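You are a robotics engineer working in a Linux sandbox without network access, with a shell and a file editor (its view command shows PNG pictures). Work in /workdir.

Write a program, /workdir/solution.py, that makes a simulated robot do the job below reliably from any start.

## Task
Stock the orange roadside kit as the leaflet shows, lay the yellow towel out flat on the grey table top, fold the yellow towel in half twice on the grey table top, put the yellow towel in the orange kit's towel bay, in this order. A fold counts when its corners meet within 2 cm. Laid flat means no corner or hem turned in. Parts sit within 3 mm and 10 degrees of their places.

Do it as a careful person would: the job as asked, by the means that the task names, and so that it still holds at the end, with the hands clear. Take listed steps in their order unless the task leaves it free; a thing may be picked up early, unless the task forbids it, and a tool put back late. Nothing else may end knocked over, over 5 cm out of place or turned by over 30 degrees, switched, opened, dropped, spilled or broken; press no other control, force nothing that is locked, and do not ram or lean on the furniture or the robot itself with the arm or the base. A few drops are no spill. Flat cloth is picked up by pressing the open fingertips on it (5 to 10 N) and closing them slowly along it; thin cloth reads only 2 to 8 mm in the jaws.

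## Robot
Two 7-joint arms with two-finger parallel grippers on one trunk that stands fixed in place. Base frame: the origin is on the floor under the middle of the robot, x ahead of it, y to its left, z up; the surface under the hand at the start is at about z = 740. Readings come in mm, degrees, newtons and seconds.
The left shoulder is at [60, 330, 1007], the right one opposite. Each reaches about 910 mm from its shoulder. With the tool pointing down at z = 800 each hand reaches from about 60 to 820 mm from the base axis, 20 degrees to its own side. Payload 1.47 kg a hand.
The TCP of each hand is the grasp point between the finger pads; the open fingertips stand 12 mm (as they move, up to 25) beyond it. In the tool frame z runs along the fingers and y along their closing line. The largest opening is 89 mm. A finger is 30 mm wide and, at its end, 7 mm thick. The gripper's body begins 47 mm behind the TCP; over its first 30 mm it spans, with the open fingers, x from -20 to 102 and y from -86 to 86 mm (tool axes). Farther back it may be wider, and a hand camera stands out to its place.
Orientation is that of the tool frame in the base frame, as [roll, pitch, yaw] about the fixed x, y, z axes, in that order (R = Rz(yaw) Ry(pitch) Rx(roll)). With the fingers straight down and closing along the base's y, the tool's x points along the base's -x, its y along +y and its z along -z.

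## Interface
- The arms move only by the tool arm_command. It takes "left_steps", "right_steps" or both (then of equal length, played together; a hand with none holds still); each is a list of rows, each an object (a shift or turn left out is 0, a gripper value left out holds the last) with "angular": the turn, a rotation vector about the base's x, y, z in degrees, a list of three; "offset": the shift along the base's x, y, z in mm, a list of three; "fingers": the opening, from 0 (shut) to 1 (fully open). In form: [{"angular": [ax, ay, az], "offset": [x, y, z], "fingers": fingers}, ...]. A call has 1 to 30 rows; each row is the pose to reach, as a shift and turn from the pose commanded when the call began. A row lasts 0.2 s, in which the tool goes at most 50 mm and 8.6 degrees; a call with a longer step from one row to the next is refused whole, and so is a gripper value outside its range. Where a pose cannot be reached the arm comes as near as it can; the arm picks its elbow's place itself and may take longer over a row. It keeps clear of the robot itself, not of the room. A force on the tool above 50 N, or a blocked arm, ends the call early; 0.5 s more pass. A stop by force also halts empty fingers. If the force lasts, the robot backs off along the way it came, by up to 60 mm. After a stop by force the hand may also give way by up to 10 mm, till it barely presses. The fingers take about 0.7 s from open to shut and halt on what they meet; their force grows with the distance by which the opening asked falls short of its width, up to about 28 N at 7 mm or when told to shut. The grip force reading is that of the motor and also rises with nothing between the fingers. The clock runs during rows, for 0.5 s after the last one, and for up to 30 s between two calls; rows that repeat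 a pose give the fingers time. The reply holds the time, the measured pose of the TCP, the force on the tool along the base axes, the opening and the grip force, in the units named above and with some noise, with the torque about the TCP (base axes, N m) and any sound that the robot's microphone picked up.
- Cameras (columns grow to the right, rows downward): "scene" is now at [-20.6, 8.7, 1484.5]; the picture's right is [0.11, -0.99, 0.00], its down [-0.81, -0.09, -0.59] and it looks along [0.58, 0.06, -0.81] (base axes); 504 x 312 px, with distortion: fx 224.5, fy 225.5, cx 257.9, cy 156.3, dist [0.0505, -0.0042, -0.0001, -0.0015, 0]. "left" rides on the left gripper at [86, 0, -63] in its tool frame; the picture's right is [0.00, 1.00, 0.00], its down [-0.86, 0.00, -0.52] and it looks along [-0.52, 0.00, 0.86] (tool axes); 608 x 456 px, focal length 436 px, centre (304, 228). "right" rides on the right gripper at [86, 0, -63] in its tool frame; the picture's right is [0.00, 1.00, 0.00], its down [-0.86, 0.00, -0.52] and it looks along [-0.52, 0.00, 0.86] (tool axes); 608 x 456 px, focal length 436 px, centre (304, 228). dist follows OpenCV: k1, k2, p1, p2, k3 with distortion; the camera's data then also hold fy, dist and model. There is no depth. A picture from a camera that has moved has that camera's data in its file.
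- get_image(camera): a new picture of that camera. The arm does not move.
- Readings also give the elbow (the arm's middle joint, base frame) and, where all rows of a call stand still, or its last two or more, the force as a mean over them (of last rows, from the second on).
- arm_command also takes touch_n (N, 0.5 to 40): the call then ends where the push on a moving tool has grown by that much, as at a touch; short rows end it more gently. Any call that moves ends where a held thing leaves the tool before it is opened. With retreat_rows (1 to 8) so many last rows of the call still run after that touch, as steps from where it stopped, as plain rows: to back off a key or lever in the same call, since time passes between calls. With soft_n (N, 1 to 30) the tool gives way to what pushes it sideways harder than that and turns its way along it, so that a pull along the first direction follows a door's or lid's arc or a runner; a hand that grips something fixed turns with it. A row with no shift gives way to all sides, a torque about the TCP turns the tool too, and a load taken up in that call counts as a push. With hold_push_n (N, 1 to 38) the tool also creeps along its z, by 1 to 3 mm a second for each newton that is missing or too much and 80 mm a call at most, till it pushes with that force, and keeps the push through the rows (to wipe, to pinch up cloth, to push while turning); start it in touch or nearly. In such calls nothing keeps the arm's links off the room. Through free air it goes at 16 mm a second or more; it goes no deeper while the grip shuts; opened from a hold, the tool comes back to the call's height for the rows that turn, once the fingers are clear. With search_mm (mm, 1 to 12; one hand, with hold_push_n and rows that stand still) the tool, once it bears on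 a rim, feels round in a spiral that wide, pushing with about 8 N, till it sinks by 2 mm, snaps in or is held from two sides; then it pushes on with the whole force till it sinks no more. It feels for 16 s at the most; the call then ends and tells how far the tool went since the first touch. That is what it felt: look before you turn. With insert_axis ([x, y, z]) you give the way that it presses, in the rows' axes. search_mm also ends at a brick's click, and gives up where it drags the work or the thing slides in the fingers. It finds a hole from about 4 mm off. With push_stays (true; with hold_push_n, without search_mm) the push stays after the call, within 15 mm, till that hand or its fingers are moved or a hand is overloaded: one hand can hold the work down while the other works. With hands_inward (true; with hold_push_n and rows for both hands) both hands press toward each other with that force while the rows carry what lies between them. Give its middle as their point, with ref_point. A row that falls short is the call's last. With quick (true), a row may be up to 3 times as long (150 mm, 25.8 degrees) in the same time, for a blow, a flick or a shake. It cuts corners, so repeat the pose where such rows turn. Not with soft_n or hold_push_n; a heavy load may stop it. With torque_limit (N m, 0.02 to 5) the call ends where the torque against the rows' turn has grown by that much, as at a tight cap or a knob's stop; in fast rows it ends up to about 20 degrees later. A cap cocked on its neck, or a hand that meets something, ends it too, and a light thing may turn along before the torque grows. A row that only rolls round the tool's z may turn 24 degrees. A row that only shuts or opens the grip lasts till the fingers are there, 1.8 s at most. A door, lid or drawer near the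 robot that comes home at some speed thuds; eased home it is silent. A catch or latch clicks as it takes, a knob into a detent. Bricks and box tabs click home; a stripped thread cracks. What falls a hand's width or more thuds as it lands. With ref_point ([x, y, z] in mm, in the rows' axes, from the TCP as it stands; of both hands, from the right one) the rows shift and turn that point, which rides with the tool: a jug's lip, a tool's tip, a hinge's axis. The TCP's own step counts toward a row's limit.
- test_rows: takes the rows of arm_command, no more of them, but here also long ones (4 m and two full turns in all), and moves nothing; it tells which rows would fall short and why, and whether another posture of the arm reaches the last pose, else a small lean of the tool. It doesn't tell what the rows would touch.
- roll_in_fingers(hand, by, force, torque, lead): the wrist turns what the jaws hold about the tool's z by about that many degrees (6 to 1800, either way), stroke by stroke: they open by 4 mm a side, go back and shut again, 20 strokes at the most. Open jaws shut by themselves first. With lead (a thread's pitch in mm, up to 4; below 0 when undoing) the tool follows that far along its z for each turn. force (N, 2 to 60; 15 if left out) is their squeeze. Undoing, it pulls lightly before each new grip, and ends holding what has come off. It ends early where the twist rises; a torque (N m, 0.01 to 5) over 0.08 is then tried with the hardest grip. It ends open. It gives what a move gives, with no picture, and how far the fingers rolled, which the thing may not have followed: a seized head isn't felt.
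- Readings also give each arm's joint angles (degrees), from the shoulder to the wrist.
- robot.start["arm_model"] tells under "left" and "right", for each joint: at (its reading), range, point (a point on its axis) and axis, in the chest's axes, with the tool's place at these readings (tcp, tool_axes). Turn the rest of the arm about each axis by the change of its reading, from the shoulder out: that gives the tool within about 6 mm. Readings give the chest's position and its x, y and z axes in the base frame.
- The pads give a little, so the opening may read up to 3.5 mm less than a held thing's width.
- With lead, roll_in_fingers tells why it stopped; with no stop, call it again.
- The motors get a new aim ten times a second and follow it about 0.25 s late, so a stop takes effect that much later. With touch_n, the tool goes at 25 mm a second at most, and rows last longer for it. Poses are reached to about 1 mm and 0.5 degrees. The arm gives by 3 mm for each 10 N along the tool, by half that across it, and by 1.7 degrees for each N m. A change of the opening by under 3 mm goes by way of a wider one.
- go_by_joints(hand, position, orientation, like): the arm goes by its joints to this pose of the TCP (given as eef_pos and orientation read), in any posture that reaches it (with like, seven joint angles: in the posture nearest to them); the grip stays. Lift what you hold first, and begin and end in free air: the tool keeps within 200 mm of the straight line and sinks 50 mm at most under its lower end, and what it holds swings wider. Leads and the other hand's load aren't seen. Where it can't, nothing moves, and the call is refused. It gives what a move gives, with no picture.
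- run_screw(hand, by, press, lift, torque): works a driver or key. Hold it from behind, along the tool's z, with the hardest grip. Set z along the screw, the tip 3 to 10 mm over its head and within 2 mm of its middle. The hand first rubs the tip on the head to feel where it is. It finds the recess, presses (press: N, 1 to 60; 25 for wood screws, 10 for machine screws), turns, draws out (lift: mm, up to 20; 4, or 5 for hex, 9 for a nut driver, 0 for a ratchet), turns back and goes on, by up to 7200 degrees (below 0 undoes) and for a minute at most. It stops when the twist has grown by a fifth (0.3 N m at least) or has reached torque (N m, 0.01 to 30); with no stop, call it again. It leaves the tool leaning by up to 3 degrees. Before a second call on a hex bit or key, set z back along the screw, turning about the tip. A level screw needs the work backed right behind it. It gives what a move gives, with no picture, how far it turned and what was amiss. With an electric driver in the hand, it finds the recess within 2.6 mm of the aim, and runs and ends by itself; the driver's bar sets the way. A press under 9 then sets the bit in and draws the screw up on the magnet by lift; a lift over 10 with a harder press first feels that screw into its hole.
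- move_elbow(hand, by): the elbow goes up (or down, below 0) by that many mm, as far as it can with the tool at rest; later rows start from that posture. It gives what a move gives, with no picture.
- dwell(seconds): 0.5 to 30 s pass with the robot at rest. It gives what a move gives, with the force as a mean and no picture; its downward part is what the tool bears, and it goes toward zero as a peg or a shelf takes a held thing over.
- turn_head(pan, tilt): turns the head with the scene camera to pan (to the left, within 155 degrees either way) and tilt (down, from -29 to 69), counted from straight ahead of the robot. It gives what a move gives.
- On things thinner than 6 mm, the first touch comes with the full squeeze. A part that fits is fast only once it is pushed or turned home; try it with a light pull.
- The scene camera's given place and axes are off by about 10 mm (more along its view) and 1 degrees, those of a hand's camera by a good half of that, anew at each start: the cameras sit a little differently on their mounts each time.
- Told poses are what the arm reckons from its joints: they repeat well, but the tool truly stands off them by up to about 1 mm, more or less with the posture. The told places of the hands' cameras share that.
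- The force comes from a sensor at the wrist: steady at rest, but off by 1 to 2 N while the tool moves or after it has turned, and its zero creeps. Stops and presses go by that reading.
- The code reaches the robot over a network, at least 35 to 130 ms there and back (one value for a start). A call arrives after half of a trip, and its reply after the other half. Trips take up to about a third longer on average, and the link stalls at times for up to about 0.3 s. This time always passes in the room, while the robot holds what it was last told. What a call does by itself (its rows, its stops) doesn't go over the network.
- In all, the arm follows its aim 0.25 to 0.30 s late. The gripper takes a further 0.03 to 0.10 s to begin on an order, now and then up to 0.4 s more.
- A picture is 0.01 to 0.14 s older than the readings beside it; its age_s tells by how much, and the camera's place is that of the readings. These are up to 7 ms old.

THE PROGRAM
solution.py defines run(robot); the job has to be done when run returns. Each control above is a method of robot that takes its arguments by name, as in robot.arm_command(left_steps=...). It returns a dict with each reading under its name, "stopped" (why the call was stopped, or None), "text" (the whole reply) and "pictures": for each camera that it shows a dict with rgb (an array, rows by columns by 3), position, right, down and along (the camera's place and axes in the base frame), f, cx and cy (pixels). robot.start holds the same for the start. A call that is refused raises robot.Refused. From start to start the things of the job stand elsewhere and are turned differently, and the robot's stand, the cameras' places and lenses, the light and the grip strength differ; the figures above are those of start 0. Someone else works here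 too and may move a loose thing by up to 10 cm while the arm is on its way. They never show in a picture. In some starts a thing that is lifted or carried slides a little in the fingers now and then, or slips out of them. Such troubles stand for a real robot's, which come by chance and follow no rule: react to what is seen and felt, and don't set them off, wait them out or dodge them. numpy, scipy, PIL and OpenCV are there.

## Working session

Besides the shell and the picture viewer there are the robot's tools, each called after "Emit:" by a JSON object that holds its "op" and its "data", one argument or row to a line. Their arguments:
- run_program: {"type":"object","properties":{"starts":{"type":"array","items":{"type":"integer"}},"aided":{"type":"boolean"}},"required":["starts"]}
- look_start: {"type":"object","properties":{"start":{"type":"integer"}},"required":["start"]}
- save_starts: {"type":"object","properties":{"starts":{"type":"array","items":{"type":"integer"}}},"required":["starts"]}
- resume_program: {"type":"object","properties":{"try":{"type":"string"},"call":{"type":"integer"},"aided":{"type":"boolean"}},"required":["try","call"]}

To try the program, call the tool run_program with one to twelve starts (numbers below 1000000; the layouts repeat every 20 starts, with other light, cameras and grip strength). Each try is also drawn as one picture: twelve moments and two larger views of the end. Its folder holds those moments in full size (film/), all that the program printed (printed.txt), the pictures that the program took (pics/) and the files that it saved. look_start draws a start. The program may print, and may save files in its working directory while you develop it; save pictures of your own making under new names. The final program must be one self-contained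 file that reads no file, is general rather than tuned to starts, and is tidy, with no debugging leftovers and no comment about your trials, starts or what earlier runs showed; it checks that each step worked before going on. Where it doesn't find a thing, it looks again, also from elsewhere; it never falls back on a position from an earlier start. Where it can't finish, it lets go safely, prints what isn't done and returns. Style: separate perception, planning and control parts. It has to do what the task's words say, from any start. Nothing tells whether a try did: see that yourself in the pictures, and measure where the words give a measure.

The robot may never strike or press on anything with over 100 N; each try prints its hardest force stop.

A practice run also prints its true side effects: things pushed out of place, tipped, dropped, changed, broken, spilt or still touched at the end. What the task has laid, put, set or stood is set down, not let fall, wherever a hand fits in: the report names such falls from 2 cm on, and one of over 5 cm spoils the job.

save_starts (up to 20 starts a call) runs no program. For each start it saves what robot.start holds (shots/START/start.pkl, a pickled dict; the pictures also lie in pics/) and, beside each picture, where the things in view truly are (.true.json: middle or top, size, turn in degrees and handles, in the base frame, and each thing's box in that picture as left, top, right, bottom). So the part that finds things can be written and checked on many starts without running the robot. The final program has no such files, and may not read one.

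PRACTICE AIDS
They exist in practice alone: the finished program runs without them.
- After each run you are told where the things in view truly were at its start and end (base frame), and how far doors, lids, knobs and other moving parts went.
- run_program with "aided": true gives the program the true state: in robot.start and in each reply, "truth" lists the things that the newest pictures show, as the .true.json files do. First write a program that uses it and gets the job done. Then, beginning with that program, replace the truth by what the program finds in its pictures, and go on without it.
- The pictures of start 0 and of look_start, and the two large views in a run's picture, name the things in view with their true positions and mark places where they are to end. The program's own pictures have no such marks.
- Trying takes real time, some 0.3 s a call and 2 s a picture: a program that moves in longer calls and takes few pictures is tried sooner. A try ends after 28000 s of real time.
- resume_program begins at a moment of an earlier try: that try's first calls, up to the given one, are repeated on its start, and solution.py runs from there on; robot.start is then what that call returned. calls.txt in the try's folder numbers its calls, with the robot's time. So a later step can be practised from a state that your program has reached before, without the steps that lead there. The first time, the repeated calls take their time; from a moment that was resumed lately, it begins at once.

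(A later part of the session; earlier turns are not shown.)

```bash
cd /workdir; cat src/j_job.py; cat src/h_stock.py
```

```text
# =============================================================================
# Control: the job
# =============================================================================

TOWEL_STEPS = ["lay the towel out flat", "fold the towel twice", "put the towel in its bay"]
MOST_SETBACKS, MOST_REPEATS, MOST_SECONDS = 24, 6, 6000


class Job:
    """Takes the steps in their order, and starts over from a new survey when one has not worked."""

    def __init__(self, robot):
        self.rig = Rig(robot)
        self.surveyor = Surveyor(self.rig)
        self.folder = None
        self.covered = set()
        self.stocked, self.towel_steps = False, 0

    @property
    def undone(self):
        return ["stock the kit"] * (not self.stocked) + TOWEL_STEPS[self.towel_steps:]

    def stock(self):
        """Take the leaflet's steps one by one, with a survey before and after each."""
        for _ in range(6):
            bench, empty = self.surveyor.survey()
            self.folder, self.stocked = Folder(self.rig, bench), not empty
            if self.stocked:
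                return
            covered_before, self.covered = self.covered, under_towel(empty, bench)
            holes = [hole for hole in empty if hole.step == empty[0].step]
            if not Stocker(self.rig, bench).stock(holes):
                if covered_before & under_towel(holes, bench):
                    self.covered = set()
                    self.folder.move_aside()
                raise Trouble(f"no {holes[0].name} is in sight and within reach")
        raise Trouble("a part does not sit in its hole")

    def attempt(self):
        """The kit comes first, and is checked once more when the towel is in it."""
        self.stock()
        if self.undone:
            self.towel_steps = 0
            sheet = self.folder.spread()
            self.towel_steps = 1
            sheet = self.folder.fold(self.folder.fold(sheet, 1), 2)
            self.towel_steps = 2
            self.folder.stow(sheet)
            self.towel_steps = 3
            self.stock()

    def empty_hands(self):
        if self.folder:
            self.folder.put_down()

    def park_hands(self):
        for hand in HANDS:
            self.rig.park(hand)


def run(robot):
    job, setbacks = Job(robot), []
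    while job.undone:
        stuck = len(setbacks) >= MOST_REPEATS and len(set(setbacks[-MOST_REPEATS:])) == 1
        if stuck or len(setbacks) >= MOST_SETBACKS or job.rig.reading["time_s"] > MOST_SECONDS:
            print(f"Not done: {', '.join(job.undone)}.")
            return
        for action in (job.attempt, job.empty_hands, job.park_hands):
            try:
                action()
            except (Trouble, robot.Refused) as trouble:
                setbacks.append(str(trouble))
                print(f"Setback: {trouble}.")
    print("The job is done.")
# =============================================================================
# Control: looking round
# =============================================================================

class Surveyor:
    """Finds out what stands where; each survey looks from slightly different places."""

    def __init__(self, rig):
        self.rig = rig
        self.calibrated = set()
        self.shifts = itertools.cycle(np.array([(0, 0), (-20, 30), (15, -30), (-30, -15)]))

    def overview(self):
        """The rough places of the tray on the left, the board on the right and the leaflet behind them."""
        for hand in HANDS:
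            self.rig.park(hand, by_joints=not self.calibrated)
        sought = {"tray": (TRAY_RIM, Box(np.array([500.0, 350.0]), 0, TRAY_SIZE)),
                  "board": (BOARD, Box(np.array([480.0, -260.0]), 0, BOARD_SIZE)),
                  "leaflet": (LEAFLET, Box(np.array([720.0, 50.0]), 0))}
        found = dict.fromkeys(sought)
        for pan, tilt in ((0, 50), (20, 58), (-20, 42)):
            self.rig.turn_head(pan, tilt)
            view = self.rig.picture("scene")
            for name, (pattern, region) in sought.items():
                found[name] = found[name] or find_pattern(pattern, [view], region, 330, 36)
            if all(found.values()):
                return Bench(**found)
        raise Trouble("not in sight: the " + " and the ".join(name for name in found if not found[name]))

    def views(self, targets, stands):
        """Each hand's pictures of its target, from stands given as (offset, yaw, tilt, distance)."""
        views = {hand: [] for hand in targets}
        for offset, yaw, tilt, distance in stands:
            self.rig.travel({hand: viewing(at_height(target + offset, BOARD_Z), yaw * SIDE[hand], tilt, distance)
                             for hand, target in targets.items()}, FULL_OPENING, rest=2)
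            for hand in targets:
                views[hand].append(self.rig.picture(hand))
        return views

    def survey(self):
        """The bench with all parts that are in view, and the holes that are still empty."""
        rough, shift = self.overview(), next(self.shifts)
        targets = {"left": rough.tray.apply(FOAM_MIDDLE), "right": rough.board.centre}
        close = self.views(targets, (((-50, 0), 0, 20, 365), (shift / 2, -60, 0, 265), (0, 0, 0, 245), (0, 70, 20, 285)))
        for hand, z in zip(HANDS, (FOAM_Z, BOARD_Z)):
            if hand not in self.calibrated and not calibrate(self.rig.lens[hand], close[hand], targets[hand], z):
                raise Trouble(f"the {hand} camera could not be calibrated")
            self.calibrated.add(hand)
        targets = {"left": rough.middle + shift + [0, 170], "right": rough.middle + shift - [0, 290]}
        near = self.views(targets, [((-30, y), 0, 31, 470) for y in (150, 0, -150)])
        aside = self.views({"right": targets["right"]}, [((-30, -250), 0, 31, 470)])
        far = self.views(targets, [((190, y), 0, 45, 480) for y in (-150, 0, 150)])
        wide = {hand: near[hand] + aside.get(hand, []) + far[hand] for hand in HANDS}
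        bench, empty = read_bench(rough, close, wide)
        if not bench:
            raise Trouble("the tray or the board is no longer where it was seen")
        return bench, empty


# =============================================================================
# Control: the parts
# =============================================================================

class Stocker:
    """Brings loose parts into their holes; the right hand passes on what the left one cannot take well."""

    def __init__(self, rig, bench):
        self.rig, self.bench = rig, bench

    def go(self, hand, pose, opening):
        rig, roll = self.rig, wrist_roll(hand, pose.p, tool_yaw(pose.R))
        for again in (False, True):
            if again or rig.is_twisted(hand):
                rig.park(hand, roll, by_joints=True)
            boxes = np.vstack([hand_boxes(FULL_OPENING), hand_boxes(opening)])
            path = route(self.bench, hand, rig.aim[hand], pose, boxes, self.bench.obstacles())
            if not rig.glide({hand: path[1:-1:2] + path[-1:]}, speed=70, spin=13, opening=opening, rest=1):
                return
        raise Trouble(f"the {hand} hand cannot get where it has to")

    def look(self, hand, pose):
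        self.go(hand, pose, FULL_OPENING)
        return self.rig.picture(hand)

    def inspect(self, hand, part):
        """The part as the hand's camera sees it from close by; it is followed if it has been shifted."""
        rig, bench = self.rig, self.bench
        poses = looking_poses(hand, part, bench)
        views = [self.look(hand, pose) for pose in (poses if rig.roll(hand) < 0 else poses[::-1])]
        fit = fit_part(part.name, views, part.centre, bench.floor, 15)
        if not fit or fit.score < 0.8 * part.kind.least:
            raise Trouble(f"the {part.name} is no longer where it was seen")
        standing = bench.floor(fit.centre) + fit.kind.height / 2
        if fit.tilt < 1 and abs(fit.centre[2] - standing) < 4:
            fit = replace(fit, centre=at_height(fit.centre, standing))
        return self.note(part, replace(fit, spin=find_spin(fit, views) if fit.kind.mark else None))

    def note(self, before, after):
        self.bench.parts[self.bench.parts.index(before)] = after
        return after

    def is_holding(self, move):
        return abs(self.rig.width(move.hand) - move.part.kind.width) < 5

    def feel_down(self, hand, pose, beyond, force=3.0):
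        """Sink slowly to a pose or at most `beyond` it, until something bears; gives the height left above it."""
        self.rig.tare([hand])
        self.rig.glide({hand: pose.shifted(-beyond * UP)}, speed=2.2, touch_n=force)
        return self.rig.pose(hand).p[2] - pose.p[2]

    def pick(self, move):
        rig, hand, part = self.rig, move.hand, move.part
        self.go(hand, move.pick.shifted(UP * (part.kind.height - part.kind.grip_height + 45)), move.opening)
        rig.move({hand: move.pick.shifted(UP * (part.kind.height - part.kind.grip_height + 12))}, speed=25)
        if not is_there(part, [rig.picture(hand)], 5.0):
            raise Trouble(f"the {part.name} is no longer where it was seen")
        if rig.glide({hand: move.pick}, speed=5, touch_n=5.0) and not rig.is_at(hand, move.pick, 3):
            raise Trouble(f"the fingers met something beside the {part.name}")
        rig.fingers([hand], [part.kind.width + 6, 0])
        if not self.is_holding(move):
            raise Trouble(f"the {part.name} is not in the fingers")

    def carry(self, move, goal):
        rig, hand = self.rig, move.hand
        path = route(self.bench, hand, rig.aim[hand], goal, move.boxes, self.bench.obstacles(but=move.part))
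        rig.glide({hand: path + [goal]}, speed=24, spin=8.3, rest=2)
        if not self.is_holding(move):
            raise Trouble(f"the {move.part.name} has slipped out of the fingers")
        if not rig.is_at(hand, goal):
            raise Trouble(f"the {move.part.name} could not be carried to its place")

    def set_down(self, move, pose):
        self.carry(move, pose.shifted(UP * 18))
        self.feel_down(move.hand, pose, 12, 2.5)

    def insert(self, move):
        """Lower a part into its hole; where it bears on the rim, the torque tells which way to shift it."""
        rig, hand, place, kind = self.rig, move.hand, move.place, move.part.kind
        depth = FOAM_Z - move.part.moved(move.pick, place).frame.p[2]
        seated = 1.8 if kind.rings[0, 1] < kind.radius - 3 else depth - 2.5
        self.carry(move, place.shifted(UP * (depth + 16)))
        for step in (1.3, 1.2, 1.0, 1.4, 0.8, 1.4, 1.0, 1.4):
            rig.move({hand: place.shifted(UP * (depth + 4))}, speed=10, rest=3)
            if self.feel_down(hand, place, 3) < seated:
                return
            rig.play({hand: [rig.aim[hand]] * 6}, hold_push_n=rig.push_reading([hand], 6))
            height = rig.pose(hand).p[2] - place.p[2]
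            if height < seated or not self.is_holding(move):
                return
            seated, away = max(seated, height - 2.5), -unit(rig.bearing_point(hand, FOAM_Z))
            rig.move({hand: place.shifted(UP * (height + 5))}, speed=10)
            place = place.shifted(away * step)
        raise Trouble(f"the {move.part.name} does not go into its hole")

    def let_go(self, move):
        rig, hand, width = self.rig, move.hand, move.part.kind.width
        rig.fingers([hand], [width + 4, move.last_opening])
        clear = max(HOVER_Z, rig.aim[hand].p[2] + 45)
        rig.glide({hand: [rig.aim[hand].shifted(UP * 12), leaned(hand, rig.aim[hand].raised(clear), 5)]}, speed=20)

    def make(self, move):
        """Carry out a move; a part that does not get to its place is put back where it was."""
        try:
            self.pick(move)
            if move.final:
                self.insert(move)
            else:
                self.set_down(move, move.place)
        except Trouble:
            if self.is_holding(move):
                try:
                    self.set_down(move, move.pick)
                except Trouble:
                    self.feel_down(move.hand, self.rig.aim[move.hand], 250 * self.is_holding(move))
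            raise
        finally:
            self.let_go(move)

    def bring(self, hole, part):
        """Bring a part into a hole by as many moves as it takes, or with no hole aside; tells if there was a way."""
        seen_by = "left" if part.sunk else None
        for _ in range(10):
            move = MovePlanner(hole, part, self.bench).best_move()
            if seen_by and not move:
                neighbour = hole and blocker(hole, part, self.bench)
                if neighbour and self.bring(None, neighbour):
                    continue
                break
            hand = move.hand if move else HANDS[int(part.centre[1] < 0)]
            self.rig.park(OTHER[hand])
            if not seen_by or (move.final and seen_by != hand):
                part, seen_by = self.inspect(hand, part), hand
                continue
            self.make(move)
            if move.final:
                self.note(part, seated_part(hole, self.bench.tray))
                if seating(hole, self.bench.tray, [self.look(hand, self.rig.aim[hand])]) is None:
                    raise Trouble(f"the {part.name} does not sit in its hole")
                return True
            left = part.moved(move.pick, move.place)
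            part, seen_by = self.note(part, replace(left, axis=UP) if left.tilt < 45 else left), None
            if not hole:
                return True
        return False

    def stock(self, holes):
        """Fill holes, first with what lies astray in the tray, then with what stands; tells if any was filled."""
        bench, empty = self.bench, holes
        while empty:
            pairs = sorted(((hole, part) for hole in empty for part in bench.loose(hole.name)),
                           key=lambda pair: (bench.floor(pair[1].centre) < FOAM_Z, pair[1].tilt > 45))
            pair = next((pair for pair in pairs if MovePlanner(*pair, bench).best_move()), pairs and pairs[0])
            if not pair or not self.bring(*pair):
                break
            empty = [hole for hole in empty if hole != pair[0]]
        return empty != holes
```

```bash
cd /workdir; cat src/i_towel.py; cat src/f2_towelplan.py
```

```text
# =============================================================================
# Control: the towel
# =============================================================================

class Folder:
    """Spreads, folds and stows the towel."""

    def __init__(self, rig, bench):
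        self.rig, self.bench = rig, replace(bench, towel=None)

    def look(self, hand, centre, yaw, tilt, distance, z=CLOTH_Z):
        self.rig.travel({hand: viewing(at_height(centre, TABLE_Z), yaw, tilt, distance)}, FULL_OPENING, rest=2)
        return find_towel(self.rig.picture(hand), z)

    def look_at_all(self, centre, distance=480.0, z=CLOTH_Z):
        """The whole outline, sought from other places if it is not where it was left."""
        self.rig.park("right")
        for _ in range(3):
            sheet = self.look("left", centre, 0, 31, distance, z)
            if sheet and sheet.whole:
                return sheet
            if not sheet:
                self.rig.park("left")
            seen = sheet or find_towel(self.rig.picture("scene"))
            centre, distance = seen.box.centre - [25, 0] if seen else self.bench.middle, 520.0
        if not sheet:
            raise Trouble("the towel is not in sight")
        return sheet

    def examine(self):
        """The towel seen from above and, where it seems flat from there, also from both sides."""
        sheet = self.look_at_all(self.bench.middle)
        if not lies_flat(sheet):
            return sheet
        self.rig.travel(side_views(sheet.box), FULL_OPENING, rest=2)
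        return with_raised_corners(sheet, self.rig.picture("right"), self.rig.picture("left"))

    def hover(self, grips, opening):
        """Hands that end close together come in from apart, the left one from farther out so that its elbow yields well."""
        def above(height, shifts=((0, 0), (0, 0))):
            return {hand: leaned(hand, Pose(at_height(grip.spot + shifts[HANDS.index(hand)], self.bench.floor(grip.spot) + height),
                                            tool_axes(grip.yaw)), 5) for hand, grip in grips.items()}

        if len(grips) == 2 and grips["left"].spot[1] - grips["right"].spot[1] < 200:
            self.rig.travel(above(170, ((max(540 - grips["left"].spot[0], 0), 50), (0, -170))), opening)
            self.rig.move(above(110))
        else:
            self.rig.travel(above(130), opening)
        self.rig.move(above(tip_length(opening) + 10), speed=28, rest=3)
        self.rig.tare(grips)

    def press(self, hands, opening, push):
        """Set the fingertips down from just above the cloth, until both bear about the same."""
        rig = self.rig
        rig.glide({hand: rig.aim[hand].shifted(-8 * UP) for hand in hands})
        rig.fingers(hands, [opening] * 3, hold_push_n=rig.push_reading(hands, push))
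        for _ in range(4):
            if all(abs(rig.rocking(hand)) < 0.06 and rig.force(hand)[2] > 0.6 * push for hand in hands):
                break
            rig.bear(hands, opening, push, rows=2)

    def gather(self, hands, how):
        """Push up a ridge, clamp it and lift it a little; tells if all grips are good."""
        rig = self.rig
        self.press(hands, how.openings[0], PINCH_PUSH)
        for opening in how.openings[1:]:
            rig.bear(hands, opening, PINCH_PUSH)
        rig.fingers(hands, [0])
        rig.glide({hand: rig.aim[hand].shifted(17 * UP) for hand in hands}, speed=10)
        return all(how.widths[0] < rig.width(hand) < how.widths[1] for hand in hands)

    def pinch(self, grips, how):
        self.hover(grips, how.openings[0])
        return self.gather(grips, how)

    def pinch_strip(self, grips):
        """The left hand pinches the crease and draws it on, which arches both plies between the right fingertips."""
        rig, way = self.rig, at_height(along(grips["left"].yaw), 0)
        self.hover(grips, CREASE_PINCH.openings[0])
        rig.fingers(["right"], ARCH_PINCH.openings[:1])
        if not self.gather(["left"], CREASE_PINCH):
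            return False
        depths = []
        for draw in ARCHING_DRAWS:
            rig.move({hand: rig.aim[hand].shifted(draw * way) for hand in HANDS}, speed=7)
            depths.append(arch_depth(rig.picture("right"), Box(rig.aim["right"].p[:2], grips["right"].yaw)))
            if depths[-1] > ARCH_DEPTH or depths[-1] < max(depths):
                break
        return self.gather(["right"], ARCH_PINCH)

    def unpinch(self, hands, drift=(0.0, 0.0)):
        """Set a ridge down and spread it out with the fingertips, which meanwhile drift to one side."""
        rig = self.rig
        rig.glide({hand: Pose(at_height(rig.aim[hand].p, self.bench.floor(rig.aim[hand].p) + 36),
                              tool_axes(tool_yaw(rig.aim[hand].R))) for hand in hands}, speed=10, rest=3)
        rig.tare(hands)
        rig.glide({hand: rig.aim[hand].shifted(-7 * UP) for hand in hands})
        rig.fingers(hands, [10])
        rig.bear(hands, 10, 8, rows=2)
        for opening in (28, 46, 58):
            rig.bear(hands, opening, 8, drift=at_height(drift, 0) / 3)
        rig.glide({hand: leaned(hand, rig.aim[hand].raised(TABLE_Z + 140)) for hand in hands}, speed=25)

    def part_hands(self):
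        aim = self.rig.aim
        self.rig.glide({hand: leaned(hand, aim[hand].shifted([0, 90 * SIDE[hand], 0]).raised(TABLE_Z + 180))
                        if aim[hand].p[2] < TABLE_Z + 180 else aim[hand] for hand in HANDS})

    def release(self, hands, opening):
        """Open, and draw the fingers off the cloth along their own length, the hands parting a little."""
        rig = self.rig
        rig.fingers(hands, [opening])
        middle = np.mean([rig.aim[hand].p for hand in hands], axis=0)
        paths = {}
        for hand in hands:
            aim, outward = rig.aim[hand], unit(rig.aim[hand].p - middle)
            paths[hand] = [aim.shifted(8 * outward - 62 * aim.R[:, 2]),
                           Pose(at_height(aim.p + 25 * outward, TABLE_Z + 150), tool_axes(tool_yaw(aim.R)))]
        rig.glide({hand: [leaned(hand, pose, 5) for pose in path] for hand, path in paths.items()}, speed=22)

    def put_down(self):
        """Lower whatever cloth the hands hold onto the table and let go of it."""
        rig = self.rig
        holding = [hand for hand in HANDS if 0.6 < rig.width(hand) < 18]
        if len(holding) == 1:
            rig.park(OTHER[holding[0]])
        if holding:
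            middle = np.mean([rig.pose(hand).p[:2] for hand in holding], axis=0)
            grips = {hand: Grip(rig.pose(hand).p[:2] - middle, tool_yaw(rig.pose(hand).R)) for hand in holding}
            height = max(rig.pose(holding[0]).p[2] - TABLE_Z, 120)
            rig.glide(stroke(grips, self.bench.middle, 0, ((-80, height, 0), (30, 45, 0))), speed=25)
            self.release(holding, 50)

    def trail(self, sheet, middle, ways, points):
        """Let the towel hang from one corner, and lay it down in a line; gives where that corner ends."""
        hand, grip, _ = drawing_grips(sheet, self.bench, []) or (None, None, None)
        if not hand:
            return None
        self.rig.park(OTHER[hand])
        if self.pinch({hand: grip}, CORNER_PINCH):
            self.rig.move({hand: trailing_path(hand, grip, sheet, self.bench, middle, ways, points)}, speed=20)
        self.unpinch([hand])
        return self.rig.aim[hand].p[:2]

    def move_aside(self):
        """Take the towel off whatever it may cover."""
        sheet = self.look_at_all(self.bench.middle)
        self.trail(sheet, np.array([self.bench.middle[0], freest_lane(sheet, self.bench)]), (0,), SHORT_TRAIL)

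    def shake_out(self, sheet):
        """Trail the towel, each time by the end that hung lowest, until it lies at full length; gives its ends."""
        ends, sheet = None, by_free_corners(sheet)
        for _ in range(3):
            head = self.trail(sheet, self.bench.middle, (60, -60), LONG_TRAIL)
            if head is None:
                break
            sheet = self.look_at_all(self.bench.middle)
            tail = max(sheet.outline, key=lambda point: norm(point - head))
            ends, sheet = (tail, head), by_corners_near(sheet, tail)
            if norm(tail - head) > 320:
                break
        return ends

    def draw_out(self, hand, grip, goal):
        """Draw a corner out of a heap; gives from where to where."""
        self.rig.park(OTHER[hand])
        if not self.pinch({hand: grip}, CORNER_PINCH):
            return None
        self.rig.move(stroke({hand: goal}, 0.0, 0, ((0, 55, 0),)), speed=25)
        self.unpinch([hand])
        return grip.spot, goal.spot

    def relay(self, sheet, grips, turn_over):
        """Hang the towel from two grips, draw it taut, and trail it onto the table; gives where the grips end."""
        rig, middle = self.rig, self.bench.middle
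        if not self.pinch(grips, CORNER_PINCH):
            self.unpinch(HANDS)
            return grip_frame(grips).centre
        way = 180.0 * ((grip_frame(grips).local(sheet.outline.mean(axis=0))[0] > 0) != turn_over)
        rig.move(hanging_path(grips, middle, way), speed=30, rest=2)
        slack = 340 - norm(rig.aim["left"].p - rig.aim["right"].p)
        rig.glide({hand: rig.aim[hand].shifted([0, SIDE[hand] * slack / 2, 0]) for hand in HANDS}, speed=4, touch_n=2.0)
        if min(rig.width(hand) for hand in HANDS) < 0.6:
            raise Trouble("the towel slipped out of a hand")
        taut = abreast(in_frame(grips, grip_frame(grips)), norm(rig.aim["left"].p - rig.aim["right"].p) - 5)
        rig.move(stroke(taut, middle, way, LAY), speed=25)
        self.unpinch(HANDS, along(way) * 36)
        return middle + along(way) * LAY[-1][0]

    def wipe(self, hand, grips, last):
        """Stroke along a hem with light fingertips while the other hand holds its far end down."""
        rig = self.rig
        self.hover(grips, WIPE_OPENING)
        self.press([OTHER[hand]], WIPE_OPENING, 12)
        self.press([hand], WIPE_OPENING, WIPE_PUSH)
        rig.shift(hand, at_height(last - grips[hand].spot, 0), speed=7, hold_push_n=rig.push_reading([hand], WIPE_PUSH))
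        rig.glide({hand: leaned(hand, rig.aim[hand].raised(TABLE_Z + 130)) for hand in HANDS}, speed=25)
        self.part_hands()

    def smooth(self, sheet):
        """Wipe out the flaws of an open towel for as long as that helps; gives the towel as it then lies."""
        wiped = np.full(4, math.inf)
        while lies_open(sheet):
            plans = {index: wiping_grips(sheet, index, axis, self.bench) for index, axis in sheet.flaws.items()}
            index = next((index for index in plans if plans[index] and sheet.gaps[index] < wiped[index] - 5), None)
            if index is None:
                break
            wiped[index] = sheet.gaps[index]
            self.wipe(*plans[index])
            sheet = self.examine()
        return sheet

    def spread(self):
        """Hang and lay the towel until it is flat; it is turned over where a flap may be tucked under."""
        tried, turn_over, drawn, heaped = [], True, None, 0
        for _ in range(16):
            sheet = self.smooth(self.examine())
            if lies_flat(sheet):
                return sheet
            turn_over, heaped = turn_over or lies_open(sheet), (heaped + 1) * (sheet.share < 0.62)
            score, grips = spreading_grips(sheet if tried else by_free_corners(sheet), self.bench, tried[-2:], drawn)
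            drawing = drawing_grips(sheet, self.bench, tried[-2:])
            ends = self.shake_out(sheet) if not drawn and (sheet.share < 0.3 or heaped > 5) else None
            if ends:
                tried, turn_over, drawn, heaped = [ends[1]], False, ends, 0
            elif drawing and (not grips or (sheet.share < 0.45 and score < 100 and not drawn)):
                tried, turn_over, drawn = tried + [drawing[1].spot], True, self.draw_out(*drawing)
            elif grips:
                tried = tried[-1:] * (sheet.share < 0.45) + [self.relay(sheet, grips, turn_over)]
                turn_over, drawn = False, None
            else:
                raise Trouble("no corner of the towel is within reach")
            self.part_hands()
        raise Trouble("the towel does not lie flat")

    def take(self, sheet, folds, plan_grips, pinch):
        """Pinch a towel that lies tidily with so many folds; gives it as last seen, and the grips."""
        for _ in range(4):
            grips = plan_grips(sheet.box)
            if not all(can_pinch(hand, grip, self.bench) for hand, grip in grips.items()):
                raise Trouble("the towel lies where it cannot be pinched")
            if pinch(grips):
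                return sheet, grips
            self.unpinch(grips)
            self.part_hands()
            sheet = self.look_at_all(sheet.box.centre)
            if not (lies_folded(sheet, folds) if folds else lies_flat(sheet)):
                raise Trouble("a pinch has rumpled the towel")
        raise Trouble("the towel could not be pinched")

    def fold(self, sheet, folds):
        """Pinch both ends of the middle line, lift until the halves hang together, and lay them down."""
        rig = self.rig
        plan_grips, pinch, plan_path = {1: (first_fold_grips, functools.partial(self.pinch, how=HEM_PINCH), first_fold_path),
                                        2: (second_fold_grips, self.pinch_strip, second_fold_path)}[folds]
        sheet, grips = self.take(sheet, folds - 1, plan_grips, pinch)
        paths = plan_path(in_frame(grips, sheet.box), self.bench)
        rig.move({hand: [rig.aim[hand].raised(path[0].p[2]), path[0]] for hand, path in paths.items()}, speed=25, rest=2)
        rig.move({hand: path[1:] for hand, path in paths.items()}, speed=20)
        self.release(HANDS, 22)
        self.part_hands()
        sheet = self.look_at_all(np.mean([pose.p for path in paths.values() for pose in path[-3:]], axis=0), 430)
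        if not lies_folded(sheet, folds):
            raise Trouble("the corners of a fold do not meet")
        return sheet

    def stow(self, sheet):
        """Scoop up the last crease and draw the towel over the rim into its bay."""
        bay = self.bench.bay
        self.take(sheet, 2, scoop_grip, functools.partial(self.pinch, how=CREASE_SCOOP))
        self.rig.move(stroke({"left": Grip(np.zeros(2), bay.yaw)}, bay.apply([-6, 0]), bay.yaw + 90, STOW), speed=20)
        self.release(["left"], 22)
        sheet = self.look_at_all(bay.centre, 380, CLOTH_Z + 6)
        if not lies_folded(sheet, 2) or max(outside_by(bay.corners, point) for point in sheet.outline) > 3:
            raise Trouble("the towel does not lie folded in its bay")


# =============================================================================
# Planning: the towel
# =============================================================================

@dataclass(frozen=True)
class Pinch:
    """The openings through which pressed fingertips gather cloth, and the widths of a good grip."""
    openings: tuple
    widths: tuple


@dataclass(frozen=True)
class Grip:
    spot: np.ndarray
    yaw: float


CORNER_PINCH = Pinch((52, 39, 26, 13), (1.3, 18.0))
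HEM_PINCH = Pinch((50, 37, 25, 12), (1.4, 3.6))
CREASE_PINCH = Pinch((48, 36, 24, 12), (2.5, 9.0))
ARCH_PINCH = Pinch((33, 23, 13), (4.1, 9.0))
CREASE_SCOOP = Pinch((44, 33, 22, 12), (2.2, 12.0))
PINCH_PUSH, WIPE_PUSH, WIPE_OPENING = 10.0, 3.0, 12.0
ARCHING_DRAWS, ARCH_DEPTH = (13, 7, 7, 7), 7.7

# A stroke is a list of (way along the table, height of the TCP above it, lean of the wrist along the way).
LAY = ((-150, 290, 0), (-120, 258, 0), (-70, 238, 0), (40, 115, 0), (96, 50, 0), (86, 34, 0), (104, 34, 0))
FIRST_FOLD = ((-120, 170, 0), (-95, 140, 0), (-40, 122, 0), (65, 33, 35))
SECOND_FOLD = ((-240, 180, 0), (-225, 150, 0), (-150, 122, 12), (-95, 90, 30), (-48, 55, 42), (0, 32, 42))
SHORT_TRAIL = ((-130, 440, 0), (-130, 380, 0), (100, 34, 0))
LONG_TRAIL = ((-240, 440, 0), (-240, 395, 0), (175, 34, 0))
STOW = ((-170, 60, 30), (-60, 60, 30), (66, 40, 30))


def stroke(grips, origin, way, points, slack=25.0, splay=0.0):
    """Hand poses for a stroke; the grips give each hand's offset from the line and its yaw, `splay` parts the wrists."""
    return {hand: [leaned(hand, Pose(at_height(origin + grip.spot + along(way) * run, TABLE_Z + height),
                                     turn(at_height(along(way + 90) * lean, 0)) @ tool_axes(grip.yaw, -splay * lean)), slack)
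                   for run, height, lean in points]
            for hand, grip in grips.items()}


def hanging_path(grips, middle, way):
    """Hand poses that lift two grips and swing them side by side, to where a laying stroke begins."""
    frame, hang = grip_frame(grips), middle + along(way) * LAY[0][0]
    paths = {hand: [] for hand in grips}
    for share, height in ((0, 110), (0.33, 220), (0.67, 300), (1, 335)):
        stage = Box(frame.centre + (hang - frame.centre) * share, frame.yaw * (1 - share))
        for hand, grip in in_frame(grips, frame).items():
            pose = Pose(at_height(stage.apply(grip.spot), TABLE_Z + height), tool_axes(stage.yaw + grip.yaw))
            paths[hand].append(leaned(hand, pose))
    return paths


def freest_lane(sheet, bench):
    """The y at which the table between the board and the tray is freest of the towel and of the parts."""
    taken = np.r_[sheet.outline[:, 1], bench.tray.corners[:, 1], [part.centre[1] for part in bench.parts]]
    return max(np.arange(bench.board.centre[1], bench.tray.corners[:, 1].min(), 10),
               key=lambda y: min(np.abs(taken - y).min(), 70) - abs(y - bench.middle[1]) / 12)


def trailing_path(hand, grip, sheet, bench, middle, ways, points):
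    """Hand poses that lift the whole towel by one grip, and trail it down across a spot the way that is easiest."""
    def ease(path):
        room = clearance(path[-1].raised(TABLE_Z + 22), hand_boxes(60), bench.obstacles())
        return min(posture(hand, pose).slack for pose in path) + 10 * room

    paths = (stroke({hand: Grip(middle, yaw)}, 0.0, way, points, -math.inf)[hand] for way in ways for yaw in (0, 60, -60))
    lift = stroke({hand: Grip(sheet.box.centre, grip.yaw)}, 0.0, 0, ((0, 200, 0), (0, points[0][1], 0)))[hand]
    return lift + [leaned(hand, pose) for pose in max(paths, key=ease)]


def side_views(box):
    """For each hand, a pose from which it looks aslant at the two corners on its own side."""
    return {hand: viewing(at_height(box.apply([0, SIDE[hand] * (box.size[1] / 2 + 90)]), TABLE_Z), -90 * SIDE[hand], 60, 310)
            for hand in HANDS}


def first_fold_path(grips, bench):
    return stroke(grips, bench.middle, 0, FIRST_FOLD)


def second_fold_path(grips, bench):
    """The hands are too close to lean for reach, so the stroke runs where both arms reach all of it."""
    def ease(paths):
        arms = [posture(hand, pose) for hand in HANDS for pose in paths[hand]]
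        return min(min(arm.slack, 4 * (172 - abs(arm.roll)), 45) for arm in arms) - paths["left"][-1].p[1] / 10

    ends = itertools.product(bench.front + np.array([120, 100]),
                             np.arange(bench.board.corners[:, 1].max() + 170, bench.tray.corners[:, 1].min(), 5))
    return max((stroke(grips, np.array(end), 90, SECOND_FOLD, -math.inf, 0.14) for end in ends), key=ease)


def abreast(grips, span):
    return {hand: Grip(np.array([0.0, SIDE[hand] * span / 2]), grip.yaw) for hand, grip in grips.items()}


def in_frame(grips, box):
    return {hand: Grip(box.local(grip.spot), grip.yaw - box.yaw) for hand, grip in grips.items()}


def apart(grips):
    return cv2.intersectConvexConvex(*(footprint(grip.spot, grip.yaw) for grip in grips.values()))[0] == 0


def can_pinch(hand, grip, bench, opening=52.0):
    pose = Pose(at_height(grip.spot, TABLE_Z + 25), tool_axes(grip.yaw))
    tips = Box(grip.spot, grip.yaw, np.array([36.0, opening + 20])).corners
    return (posture(hand, pose).slack > 6 and abs(wrist_roll(hand, grip.spot, grip.yaw)) < 165
            and np.ptp(bench.floor(tips)) < 1 and tips[:, 0].min() > bench.front - 8
            and clearance(pose, hand_boxes(opening), bench.obstacles()) > 5)


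def can_hang(grips, bench):
    """Whether the wrists can roll far enough to bring the hands side by side."""
    for (hand, grip), run in itertools.product(grips.items(), (-150, 150)):
        swing = wrap(azimuth(hand, bench.middle + [run, 120 * SIDE[hand]]) - azimuth(hand, grip.spot))
        if abs(wrist_roll(hand, grip.spot, grip.yaw) - grip_frame(grips).yaw - swing) > 168:
            return False
    return True


def corner_grips(corner, body):
    """Both ways to pinch a corner: along the edge that runs with `body` if it is square, else along its middle."""
    if 62 < corner.angle < 118 and corner.runs.min() > 35:
        side = along(heading(corner.inward) + 45 * np.sign(across(corner.inward) @ body))
        spot = corner.tip + side * 36 + across(side) * 18 * np.sign(across(side) @ corner.inward)
        spot = spot + corner.inward * (corner.bluntness - 20 if 20 < corner.bluntness < 99 else 0)
    else:
        side = body if angle_between(corner.inward, body) < 40 else corner.inward
        spot = corner.tip + corner.inward * 12 + side * 22
    return [Grip(spot, wrap(heading(side) + way)) for way in (90, -90)]


def hem_likeness(sheet, right, left, drawn):
    """How much two corners look like the ends of one hem, with the cloth on one side of them.

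    A hem trails behind a corner that has just been `drawn` from one spot to another.
    """
    length, line = norm(left.tip - right.tip), unit(left.tip - right.tip)
    beside = (sheet.outline - right.tip) @ across(line)
    score = np.interp(length, (0, 255, 280, 308, 330), (0, 65, 100, 100, 30)) - 0.6 * min(beside.max(), -beside.min())
    for corner, toward in ((right, line), (left, -line)):
        astray = min(angle_between(edge, toward) for edge in corner.edges)
        score += np.clip(corner.merit, -15, 80) * np.interp(astray, (12, 35), (1.0, 0.5))
        if drawn and norm(corner.tip - drawn[1]) < 65:
            score += np.interp(angle_between(toward, drawn[0] - drawn[1]), (22, 52), (100, 25))
    return score


def spreading_grips(sheet, bench, tried, drawn):
    """The pair of grips that promises to open the towel most; a pair round a middle already `tried` counts for less."""
    choices = []
    for right, left in itertools.permutations(sheet.corners, 2):
        line = unit(left.tip - right.tip)
        skew = abs(wrap(heading(line) - 90))
        if skew > 100:
            continue
        body = across(line) * np.sign((sheet.outline.mean(axis=0) - right.tip) @ across(line))
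        likeness = hem_likeness(sheet, right, left, drawn) - 0.1 * skew
        for pair in itertools.product(corner_grips(left, body), corner_grips(right, body)):
            grips = dict(zip(HANDS, pair))
            repeats = sum(norm(grip_frame(grips).centre - middle) < 45 for middle in tried)
            awkward = sum(max(abs(wrist_roll(hand, grip.spot, grip.yaw)) - 135, 0) / 3
                          + 3 * along(grip.yaw) @ line for hand, grip in grips.items())
            choices.append((likeness - 35 * repeats - awkward, grips))
    for score, grips in sorted(choices, key=lambda choice: -choice[0]):
        if apart(grips) and can_hang(grips, bench) and all(can_pinch(hand, grip, bench) for hand, grip in grips.items()):
            return score, grips
    return -math.inf, None


def drawing_grips(sheet, bench, tried):
    """For a heap: a hand, its grip on the best corner, and that grip drawn out to a corner of the work space."""
    choices = []
    for corner, hand in itertools.product(sheet.corners, HANDS):
        outward = min((50 * SIDE[hand], 130 * SIDE[hand]), key=lambda way: corner.inward @ along(way))
        swing = wrap(outward - heading(-corner.inward))
        for grip in corner_grips(corner, corner.edges[0]) + corner_grips(corner, corner.edges[1]):
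            goal = Grip(Box(bench.middle + along(outward) * 210, swing).apply(grip.spot - corner.tip), grip.yaw + swing)
            if can_pinch(hand, grip, bench) and can_pinch(hand, goal, bench):
                repeats = sum(norm(grip.spot - spot) < 45 for spot in tried)
                awkward = abs(swing) / 4 + abs(wrap(grip.yaw - 90 * SIDE[hand])) / 30
                gain = norm(goal.spot - sheet.box.centre) - norm(grip.spot - sheet.box.centre)
                choices.append((corner.merit + min(gain, 60) - 35 * repeats - awkward, hand, grip, goal))
    return max(choices, key=lambda choice: choice[0])[1:] if choices else None


def wiping_grips(sheet, index, axis, bench):
    """The hand that wipes along a hem into a corner, both hands' first grips, and the wiper's last spot."""
    tip, gap = sheet.box.corners[index], sheet.gaps[index]
    inward = (-np.sign(sheet.box.local(tip))[:, None] * sheet.box.axes)[[axis, 1 - axis]]
    first, last, hold = tip + np.array([(1.5 * gap + 48, 14 + gap / 3), (11, 13), (262, 24)]) @ inward
    leftward = np.array([0, 1] if axis else [np.sign(tip[1]), 0])
    wiper = "left" if (first - hold) @ leftward > 0 else "right"
    way = heading(inward[0])
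    for yaw in sorted((way + 90, way - 90), key=lambda yaw: abs(wrap(yaw))) + [way + 180]:
        for hold_yaw in (way, way + 90, way - 90):
            grips = {wiper: Grip(first, yaw), OTHER[wiper]: Grip(hold, hold_yaw)}
            if (apart(grips) and can_pinch(wiper, Grip(last, yaw), bench, WIPE_OPENING)
                    and all(can_pinch(hand, grip, bench, WIPE_OPENING) for hand, grip in grips.items())):
                return wiper, grips, last
    return None


def grip_frame(grips):
    """The frame whose y runs from the right grip to the left one."""
    right, left = grips["right"].spot, grips["left"].spot
    return Box((right + left) / 2, wrap(heading(left - right) - 90))


def first_fold_grips(box):
    """On both side hems, with the cameras turned away from the kit."""
    return {hand: Grip(box.apply([0, SIDE[hand] * (box.size[1] / 2 - 16)]), box.yaw - 90) for hand in HANDS}


def second_fold_grips(box):
    """Left on the crease and right on the hems, as near together as the backs of the hands allow."""
    near = 20 - box.size[0] / 2
    return {"left": Grip(box.apply([near + 125, 0]), box.yaw), "right": Grip(box.apply([near, 0]), box.yaw + 180)}


def scoop_grip(box):
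    """One finger on the folded towel, the other on the table beyond its crease."""
    return {"left": Grip(box.apply([0, box.size[1] / 2 - 6]), box.yaw)}
```

```bash
cd /workdir; cat src/f1_partplan.py src/f0_bench.py src/d2_bench.py
```

```text
# =============================================================================
# Planning: the parts
# =============================================================================

GRIP_DEPTH = 8.0
GRIP_PLAY, HOLE_PLAY = 20.0, 8.0
HOVER_Z = TABLE_Z + 125


@dataclass(frozen=True)
class Hold:
    """A way to take a part: the tool's yaw and tilt in the part's frame, and its pose in the room."""
    yaw: float
    tilt: float
    pose: Pose


@dataclass(frozen=True)
class Move:
    """A hand takes a part at one pose and leaves it at another: in its hole, or where it can be taken better."""
    hand: str
    part: Part
    pick: Pose
    place: Pose
    final: bool

    @property
    def opening(self):
        return self.part.kind.width + GRIP_PLAY

    @property
    def last_opening(self):
        return self.part.kind.width + (HOLE_PLAY if self.final else GRIP_PLAY)

    @property
    def boxes(self):
        held = self.pick.local(self.part.surface())
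        return np.vstack([hand_boxes(self.part.kind.width), [[held.min(axis=0), held.max(axis=0)]]])


def looking_poses(hand, part, bench):
    """Three poses from which the hand's camera sees a part from close by, and from sides as different as can be."""
    point, boxes, obstacles = at_height(part.centre, TABLE_Z + 25), hand_boxes(FULL_OPENING), bench.obstacles()
    outward = azimuth(hand, point)
    choices = [(viewing(point, outward + roll, tilt, distance), abs(tilt) / 4 + abs(roll) / 40 + distance / 8)
               for roll in range(-135, 136, 15) for tilt in (-15, 0, 15, 30, 45, 60) for distance in (190, 250, 320)]
    poses = []
    for roll in (-105, 0, 105):
        wanted = tool_axes(outward + roll) @ CAMERA_SIGHT
        for pose, _ in sorted(choices, key=lambda choice: angle_between(choice[0].R @ CAMERA_SIGHT, wanted) + choice[1]):
            if (all(angle_between(pose.R @ CAMERA_SIGHT, other.R @ CAMERA_SIGHT) > 18 for other in poses)
                    and within_reach(hand, pose, 140) and clearance(pose, boxes, obstacles) > 16):
                poses.append(pose)
                break
    return sorted(poses, key=lambda pose: wrist_roll(hand, pose.p, tool_yaw(pose.R)))


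def holds(hand, part, bench, tilts):
    """The ways to take a part with the fingers closing about level, the easiest first."""
    kind, boxes, choices = part.kind, hand_boxes(part.kind.width), []
    on_flats = part.spin is not None and kind.period < 360 and part.tilt < 1
    anchor = part.frame.apply(UP * (kind.grip_height + GRIP_DEPTH))
    for step, tilt in itertools.product(range(0, 360, 15), tilts):
        yaw = step + (part.spin + 90 if on_flats else 0)
        axes = part.frame.R @ tool_axes(yaw, tilt)
        lean, cant = angle_between(axes[:, 2], -UP), abs(90 - angle_between(axes[:, 1], UP))
        if lean < 51 and cant < (26 if part.tilt < 45 else 10):
            slant = along(abs(tilt))
            off_foot = max(2.5 + FINGER_WIDTH / 2 * slant[1] - kind.grip_height - GRIP_DEPTH * (1 - slant[0]), 0)
            pose = Pose(anchor + part.axis * off_foot + axes[:, 2] * (GRIP_DEPTH - tip_length(kind.width)), axes)
            too_deep = max(2 - headroom(pose, boxes, bench), 0)
            cost = (abs(tilt) + lean ** 2 / 70 + cant / 2 + too_deep + on_flats * 2 * abs(wrap(step, 60))
                    + abs(wrist_roll(hand, anchor, tool_yaw(axes))) / 12)
            if too_deep < 7.5 + 5 * abs(slant.prod()):
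                choices.append((cost, Hold(yaw, tilt, pose.shifted(UP * too_deep))))
    return [hold for _, hold in sorted(choices, key=lambda choice: choice[0])]


def setting_pose(part, hold, axes, spot, floor):
    """The pose with given axes in which the held part just bears on the floor at a spot."""
    held = part.moved(hold.pose, Pose(np.zeros(3), axes))
    return Pose(at_height(spot, floor + resting_height(part.kind, held.axis)) - held.centre, axes)


def free_spots(part, bench):
    """Level, roomy spots between the tray and the board that both hands reach, the best first."""
    hull = cv2.convexHull(np.float32([*bench.tray.corners, *bench.board.corners]))
    others = np.vstack([bench.obstacles(but=part)[:, :2], grid_over(bench.tray, 20)])
    choices, spots = [], []
    for spot in grid_over(Box(bench.middle - [0, 120], 0, np.array([360.0, 600.0])), 20):
        room, way = np.linalg.norm(others - spot, axis=1).min(), norm(spot - part.centre[:2])
        slack = min(posture(hand, Pose(at_height(spot, HOVER_Z), tool_axes(0))).slack for hand in HANDS)
        if (outside_by(hull, spot) < -36 and min(room, way) > 50 and slack > 25 and abs(spot[1]) < 250
                and np.ptp(bench.floor(spot + circle(35))) < 1):
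            choices.append((min(room, 100) + min(slack, 60) / 2 + spot[1] / 25 - way / 25, spot))
    for _, spot in sorted(choices, key=lambda choice: -choice[0]):
        if all(norm(spot - other) > 50 for other in spots):
            spots.append(spot)
    return spots[:10]


class MovePlanner:
    """Finds the next move that brings a part nearer to its hole or, with no hole, out of the way."""

    def __init__(self, hole, part, bench):
        self.part, self.hole, self.bench = part, hole, bench
        self.obstacles = bench.obstacles(but=part)

    def spots(self):
        return free_spots(self.part, self.bench)

    def is_open(self, hand, pose, opening, roll, room, height=1):
        """Whether the hand can come straight down to a pose."""
        boxes = hand_boxes(opening)
        return (all(within_reach(hand, pose.shifted(UP * lift), roll) for lift in (0, 80))
                and headroom(pose, boxes, self.bench) > height
                and all(clearance(pose.shifted(UP * lift), boxes, self.obstacles) > room for lift in (0, 35, 80)))

    def into_hole(self, _, hold):
        """With its mark toward the robot; a part with flats turns square to the fingers as they close."""
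        part, tray = self.part, self.bench.tray
        spot = tray.apply(self.hole.place)
        if part.spin is None:
            yaws = np.arange(0, 360, 15)
        else:
            yaws = np.arange(180, 540, part.kind.period) + (90 if part.kind.period < 360 else hold.yaw - part.spin)
        for yaw in sorted(tray.yaw + yaws, key=lambda yaw: abs(wrist_roll("left", spot, yaw))):
            pose = setting_pose(part, hold, tool_axes(yaw), spot, BAY_Z)
            too_deep = max(FOAM_Z + tip_length(part.kind.width) - pose.p[2], 0)
            if too_deep < HOLE_DEPTH - 5:
                yield pose.shifted(UP * too_deep)

    def stood_up(self, hand, hold):
        """Upright at a free spot, or leaning no more than it will right itself from."""
        kind = self.part.kind
        most = min(0.55 * heading([kind.height / 2, kind.rings[0, 1]]), abs(hold.tilt))
        for lean, spot in itertools.product(np.arange(0, most + 1, 5), self.spots):
            for roll in sorted(range(-150, 151, 15), key=lambda roll: abs(roll - posture(hand, hold.pose).roll / 2)):
                axes = tool_axes(azimuth(hand, spot) + roll, hold.tilt - lean * np.sign(hold.tilt))
                yield setting_pose(self.part, hold, axes, spot, self.bench.floor(spot))

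    def laid_down(self, hand, hold):
        """On its side at a free spot, with its top away from the robot."""
        for spot, way in itertools.product(self.spots, (0, 45, -45, 75, -75)):
            axes = tool_axes(azimuth(hand, spot) + way + 180 * (hold.tilt < 0), hold.tilt - 90 * np.sign(hold.tilt))
            yield setting_pose(self.part, hold, axes, spot, self.bench.floor(spot))

    def best_move(self):
        aims = [("left", self.into_hole, (0,))] if self.hole and self.part.tilt < 1 else []
        hands = HANDS if self.part.centre[1] > self.bench.tray.corners[:, 1].min() else HANDS[::-1]
        aims += [(hand, self.stood_up, range(-70, 81, 10)) for hand in hands]
        aims += [(hand, self.laid_down, [*range(-160, -50, 10), *range(60, 161, 10)]) for hand in hands]
        for hand, places, tilts in aims:
            choices = holds(hand, self.part, self.bench, tilts)
            final = places == self.into_hole
            for (roll, room), hold in itertools.product(((120, 10), (152, 10), (152, 4)), choices):
                if self.is_open(hand, hold.pose, self.part.kind.width + GRIP_PLAY, roll, room):
                    for place in places(hand, hold):
                        move = Move(hand, self.part, hold.pose, place, final)
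                        if self.is_open(hand, place, move.last_opening, roll, room, -1 if final else 1):
                            return move
        return None


def blocker(hole, part, bench):
    """A neighbour that has to go before a hand can take the part, or None."""
    nearest = sorted((other for other in bench.parts if other is not part), key=lambda other: norm(other.centre - part.centre))
    for count in range(1, 5):
        if MovePlanner(hole, part, replace(bench, parts=nearest[count:])).best_move():
            return next((other for other in nearest[:count][::-1] if MovePlanner(None, other, bench).best_move()), None)
    return None


def under_towel(holes, bench):
    """The names of the parts for these holes that the towel may cover, or keep the hands from."""
    names = [hole.name for hole in holes] if bench.towel else []
    return {name for name in names
            if sum(outside_by(bench.towel.outline, part.centre) > 70 for part in bench.loose(name)) < names.count(name)}


# =============================================================================
# Planning: room for the hands
# =============================================================================

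TRUNK_FRONT = 128.0


def hand_boxes(opening):
    """The hand as boxes in the tool frame, each by its lowest and its highest corner."""
    tip, half = tip_length(opening), opening / 2
    finger = [((-15, half, tip - 18), (15, half + 7, tip)), ((-15, half, tip - 42), (15, half + 15, tip - 18)),
              ((-18, half, -47), (18, half + 28, tip - 42))]
    mirrored = [((x0, -y1, z0), (x1, -y0, z1)) for (x0, y0, z0), (x1, y1, z1) in finger]
    links = 57 + opening / 3
    body = [((-20, -links, -92), (20, links, tip - 62)), ((-66, -57, -170), (55, 57, -77)),
            ((55, -22, -77), (102, 22, -47)), ((55, -22, -108), (120, 22, -60)), ((-55, -55, -310), (55, 55, -170))]
    return np.array(finger + mirrored + body, float)


def corners_of(boxes):
    return np.vstack([boxes[:, ends, [0, 1, 2]] for ends in itertools.product((0, 1), repeat=3)])


def within_reach(hand, pose, roll=152.0):
    arm = posture(hand, pose)
    return (arm.slack > 10 and arm.span > 118 and 15 < arm.bend < 150 and abs(arm.roll) < roll
            and pose.apply(corners_of(hand_boxes(FULL_OPENING)))[:, 0].min() > TRUNK_FRONT
            and SIDE[hand] * pose.p[1] > -270)


def way_between(hand, start, goal):
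    """Poses along a straight move, with the wrist rolling the way round that it will take."""
    rolls = [wrist_roll(hand, pose.p, tool_yaw(pose.R)) + azimuth(hand, pose.p) for pose in (start, goal)]
    yaw = rolls[1] - rolls[0]
    lean = rotvec_of(turn(-UP * yaw) @ goal.R @ start.R.T)
    count = int(max(norm(goal.p - start.p) / 20, abs(yaw) / 12, 1))
    return [Pose(start.p + (goal.p - start.p) * t, turn(UP * yaw * t) @ turn(lean * t) @ start.R)
            for t in np.linspace(0, 1, count + 1)]


def headroom(pose, boxes, bench):
    """How high boxes that ride with the tool are above the floor."""
    corners = pose.apply(corners_of(boxes))
    return float((corners[:, 2] - bench.floor(corners)).min())


def clearance(pose, boxes, obstacles):
    """How far boxes that ride with the tool are from the nearest obstacle."""
    points = pose.local(obstacles)
    points = points[((points > boxes[:, 0].min(axis=0) - 30) & (points < boxes[:, 1].max(axis=0) + 30)).all(axis=1), None]
    gaps = np.maximum(np.maximum(boxes[:, 0] - points, points - boxes[:, 1]), 0)
    return math.sqrt((gaps ** 2).sum(axis=2).min(initial=900))


def route(bench, hand, start, goal, boxes, obstacles):
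    """Poses from above one pose to above another, as low as the things on the way allow."""
    poses = way_between(hand, start, goal)
    heights = np.array([next((z for z in pose.p[2] + np.arange(0, 320, 8) if headroom(pose.raised(z), boxes, bench) > 14
                              and clearance(pose.raised(z), boxes, obstacles) > 14), pose.p[2] + 320) for pose in poses])
    steps = np.abs(np.subtract.outer(*[np.arange(len(poses))] * 2))
    heights = (heights - 14 * np.maximum(steps - 1, 0)).max(axis=1)
    return [leaned(hand, pose.raised(z), 5) for pose, z in zip(poses, heights)]


# =============================================================================
# Perception: the whole table
# =============================================================================

HEAP_HEIGHT = 56.0


@dataclass
class Bench:
    """What stands where on the table."""
    tray: Box
    board: Box
    leaflet: Box
    towel: Sheet = None
    parts: list = field(default_factory=list)

    @property
    def bay(self):
        return Box(self.tray.apply(BAY_MIDDLE), self.tray.yaw, BAY_SIZE)

    @property
    def front(self):
        """How near to the robot things may lie."""
        return self.tray.corners[:, 0].min() - 25

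    @property
    def middle(self):
        """The middle of the free table between the tray and the board, with room for the hands before the leaflet."""
        back = self.leaflet.apply([(0, -170), (0, 170)])[:, 0].min()
        return np.array([np.clip(back - 205, *self.tray.centre[0] + np.array([-50, -20])),
                         (self.tray.corners[:, 1].min() + self.board.corners[:, 1].max()) / 2])

    def floor(self, points):
        height = np.full(np.shape(points)[:-1], TABLE_Z)
        inner = replace(self.tray, size=TRAY_SIZE - 12)
        for box, z in ((self.board, BOARD_Z), (self.tray, RIM_Z), (inner, FOAM_Z), (self.bay, BAY_Z)):
            height = np.where((np.abs(box.local(points)) < box.size / 2 + 1).all(axis=-1), z, height)
        return height

    def open_places(self):
        """Everywhere that a loose part can lie in plain view."""
        places = grid_over(Box(self.middle + [90, -20], 0, np.array([640.0, 1160.0])), 5)
        ahead, aside = self.leaflet.local(places).T
        places = places[(ahead < -8) | (np.abs(aside) > LEAFLET_SIZE[1] / 2 + 8)]
        places = places[places[:, 0] > self.front - 35]
        for part in self.parts:
            places = places[np.linalg.norm(places - part.centre[:2], axis=1) > part.kind.radius + 8]
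        return places[[outside_by(self.towel.outline, place) > 6 for place in places]] if self.towel else places

    def leaflet_points(self):
        face = grid_over(Box(np.array([LEAFLET_SIZE[0] / 2, 0]), 0, LEAFLET_SIZE), 22)
        run, rise = np.outer(along(LEAFLET_SLOPE), face[:, 0])
        points = np.column_stack([self.leaflet.apply(np.column_stack([run, face[:, 1]])), TABLE_Z + rise])
        edges = points[np.abs(face[:, 1]) > LEAFLET_SIZE[1] / 2 - 1]
        return np.vstack([points, *(edges - np.outer(edges[:, 2] - TABLE_Z, UP) * share for share in np.arange(1, 9) / 8)])

    def towel_points(self):
        places = np.vstack([grid_over(self.towel.box, 16), self.towel.outline[::6]]) if self.towel else []
        insets = [-outside_by(self.towel.outline, place) for place in places]
        return np.reshape([at_height(place, TABLE_Z + min(10 + 2 * inset, HEAP_HEIGHT))
                           for place, inset in zip(places, insets) if inset > -1], (-1, 3))

    def loose(self, name):
        return [part for part in self.parts if part.name == name and not part.sunk]

    def obstacles(self, but=None):
        """Points on everything that stands up from the floor."""
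        return np.vstack([self.leaflet_points, self.towel_points, *(part.surface() for part in self.parts if part is not but)])


def read_bench(rough, close, wide):
    """The bench with all parts that each hand's close and wide views show, and the holes that are still empty."""
    sheets = filter(None, (find_towel(view) for hand in HANDS for view in wide[hand][:3]))
    bench = Bench(find_pattern(TRAY_RIM, close["left"], rough.tray, 50, 8),
                  find_pattern(BOARD, wide["right"][:3], rough.board, 50, 8),
                  find_pattern(LEAFLET, wide["left"][-3:-1], rough.leaflet, 60, 8) or rough.leaflet,
                  max(sheets, key=lambda sheet: (sheet.whole, -sheet.share if sheet.whole else sheet.share), default=None))
    if not bench.tray or not bench.board:
        return None, None
    empty = [hole for hole in HOLES if not is_filled(hole, bench.tray, close["left"])]
    if empty:
        bench.tray = find_pattern(pattern_of(empty), close["left"], bench.tray, 6, 0) or bench.tray
    bench.parts = [seated_part(hole, bench.tray) for hole in HOLES if hole not in empty]
    views = [view for hand in HANDS for view in wide[hand] + close[hand]]
    for view, points in itertools.product(views, [bench.leaflet_points] + [part.surface() for part in bench.parts]):
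        view.hide(points)
    bench.parts += find_parts([hole.name for hole in empty], views, bench.open_places(), bench.floor)
    return bench, empty
```

```bash
cd /workdir; python dev/pl.py 060_start237 | cut -c1-220
```

```text
start237 survey#0@0 L:bea#45 [#53 the bearing is no longer where it was seen.] survey#55@99 R:bea~#100 L:bea#120 R:rol~#142 [#152 the tape roll is not in the fingers.] survey#154@272 R:rol~#193 L:rol#213 survey#225@376 m
```

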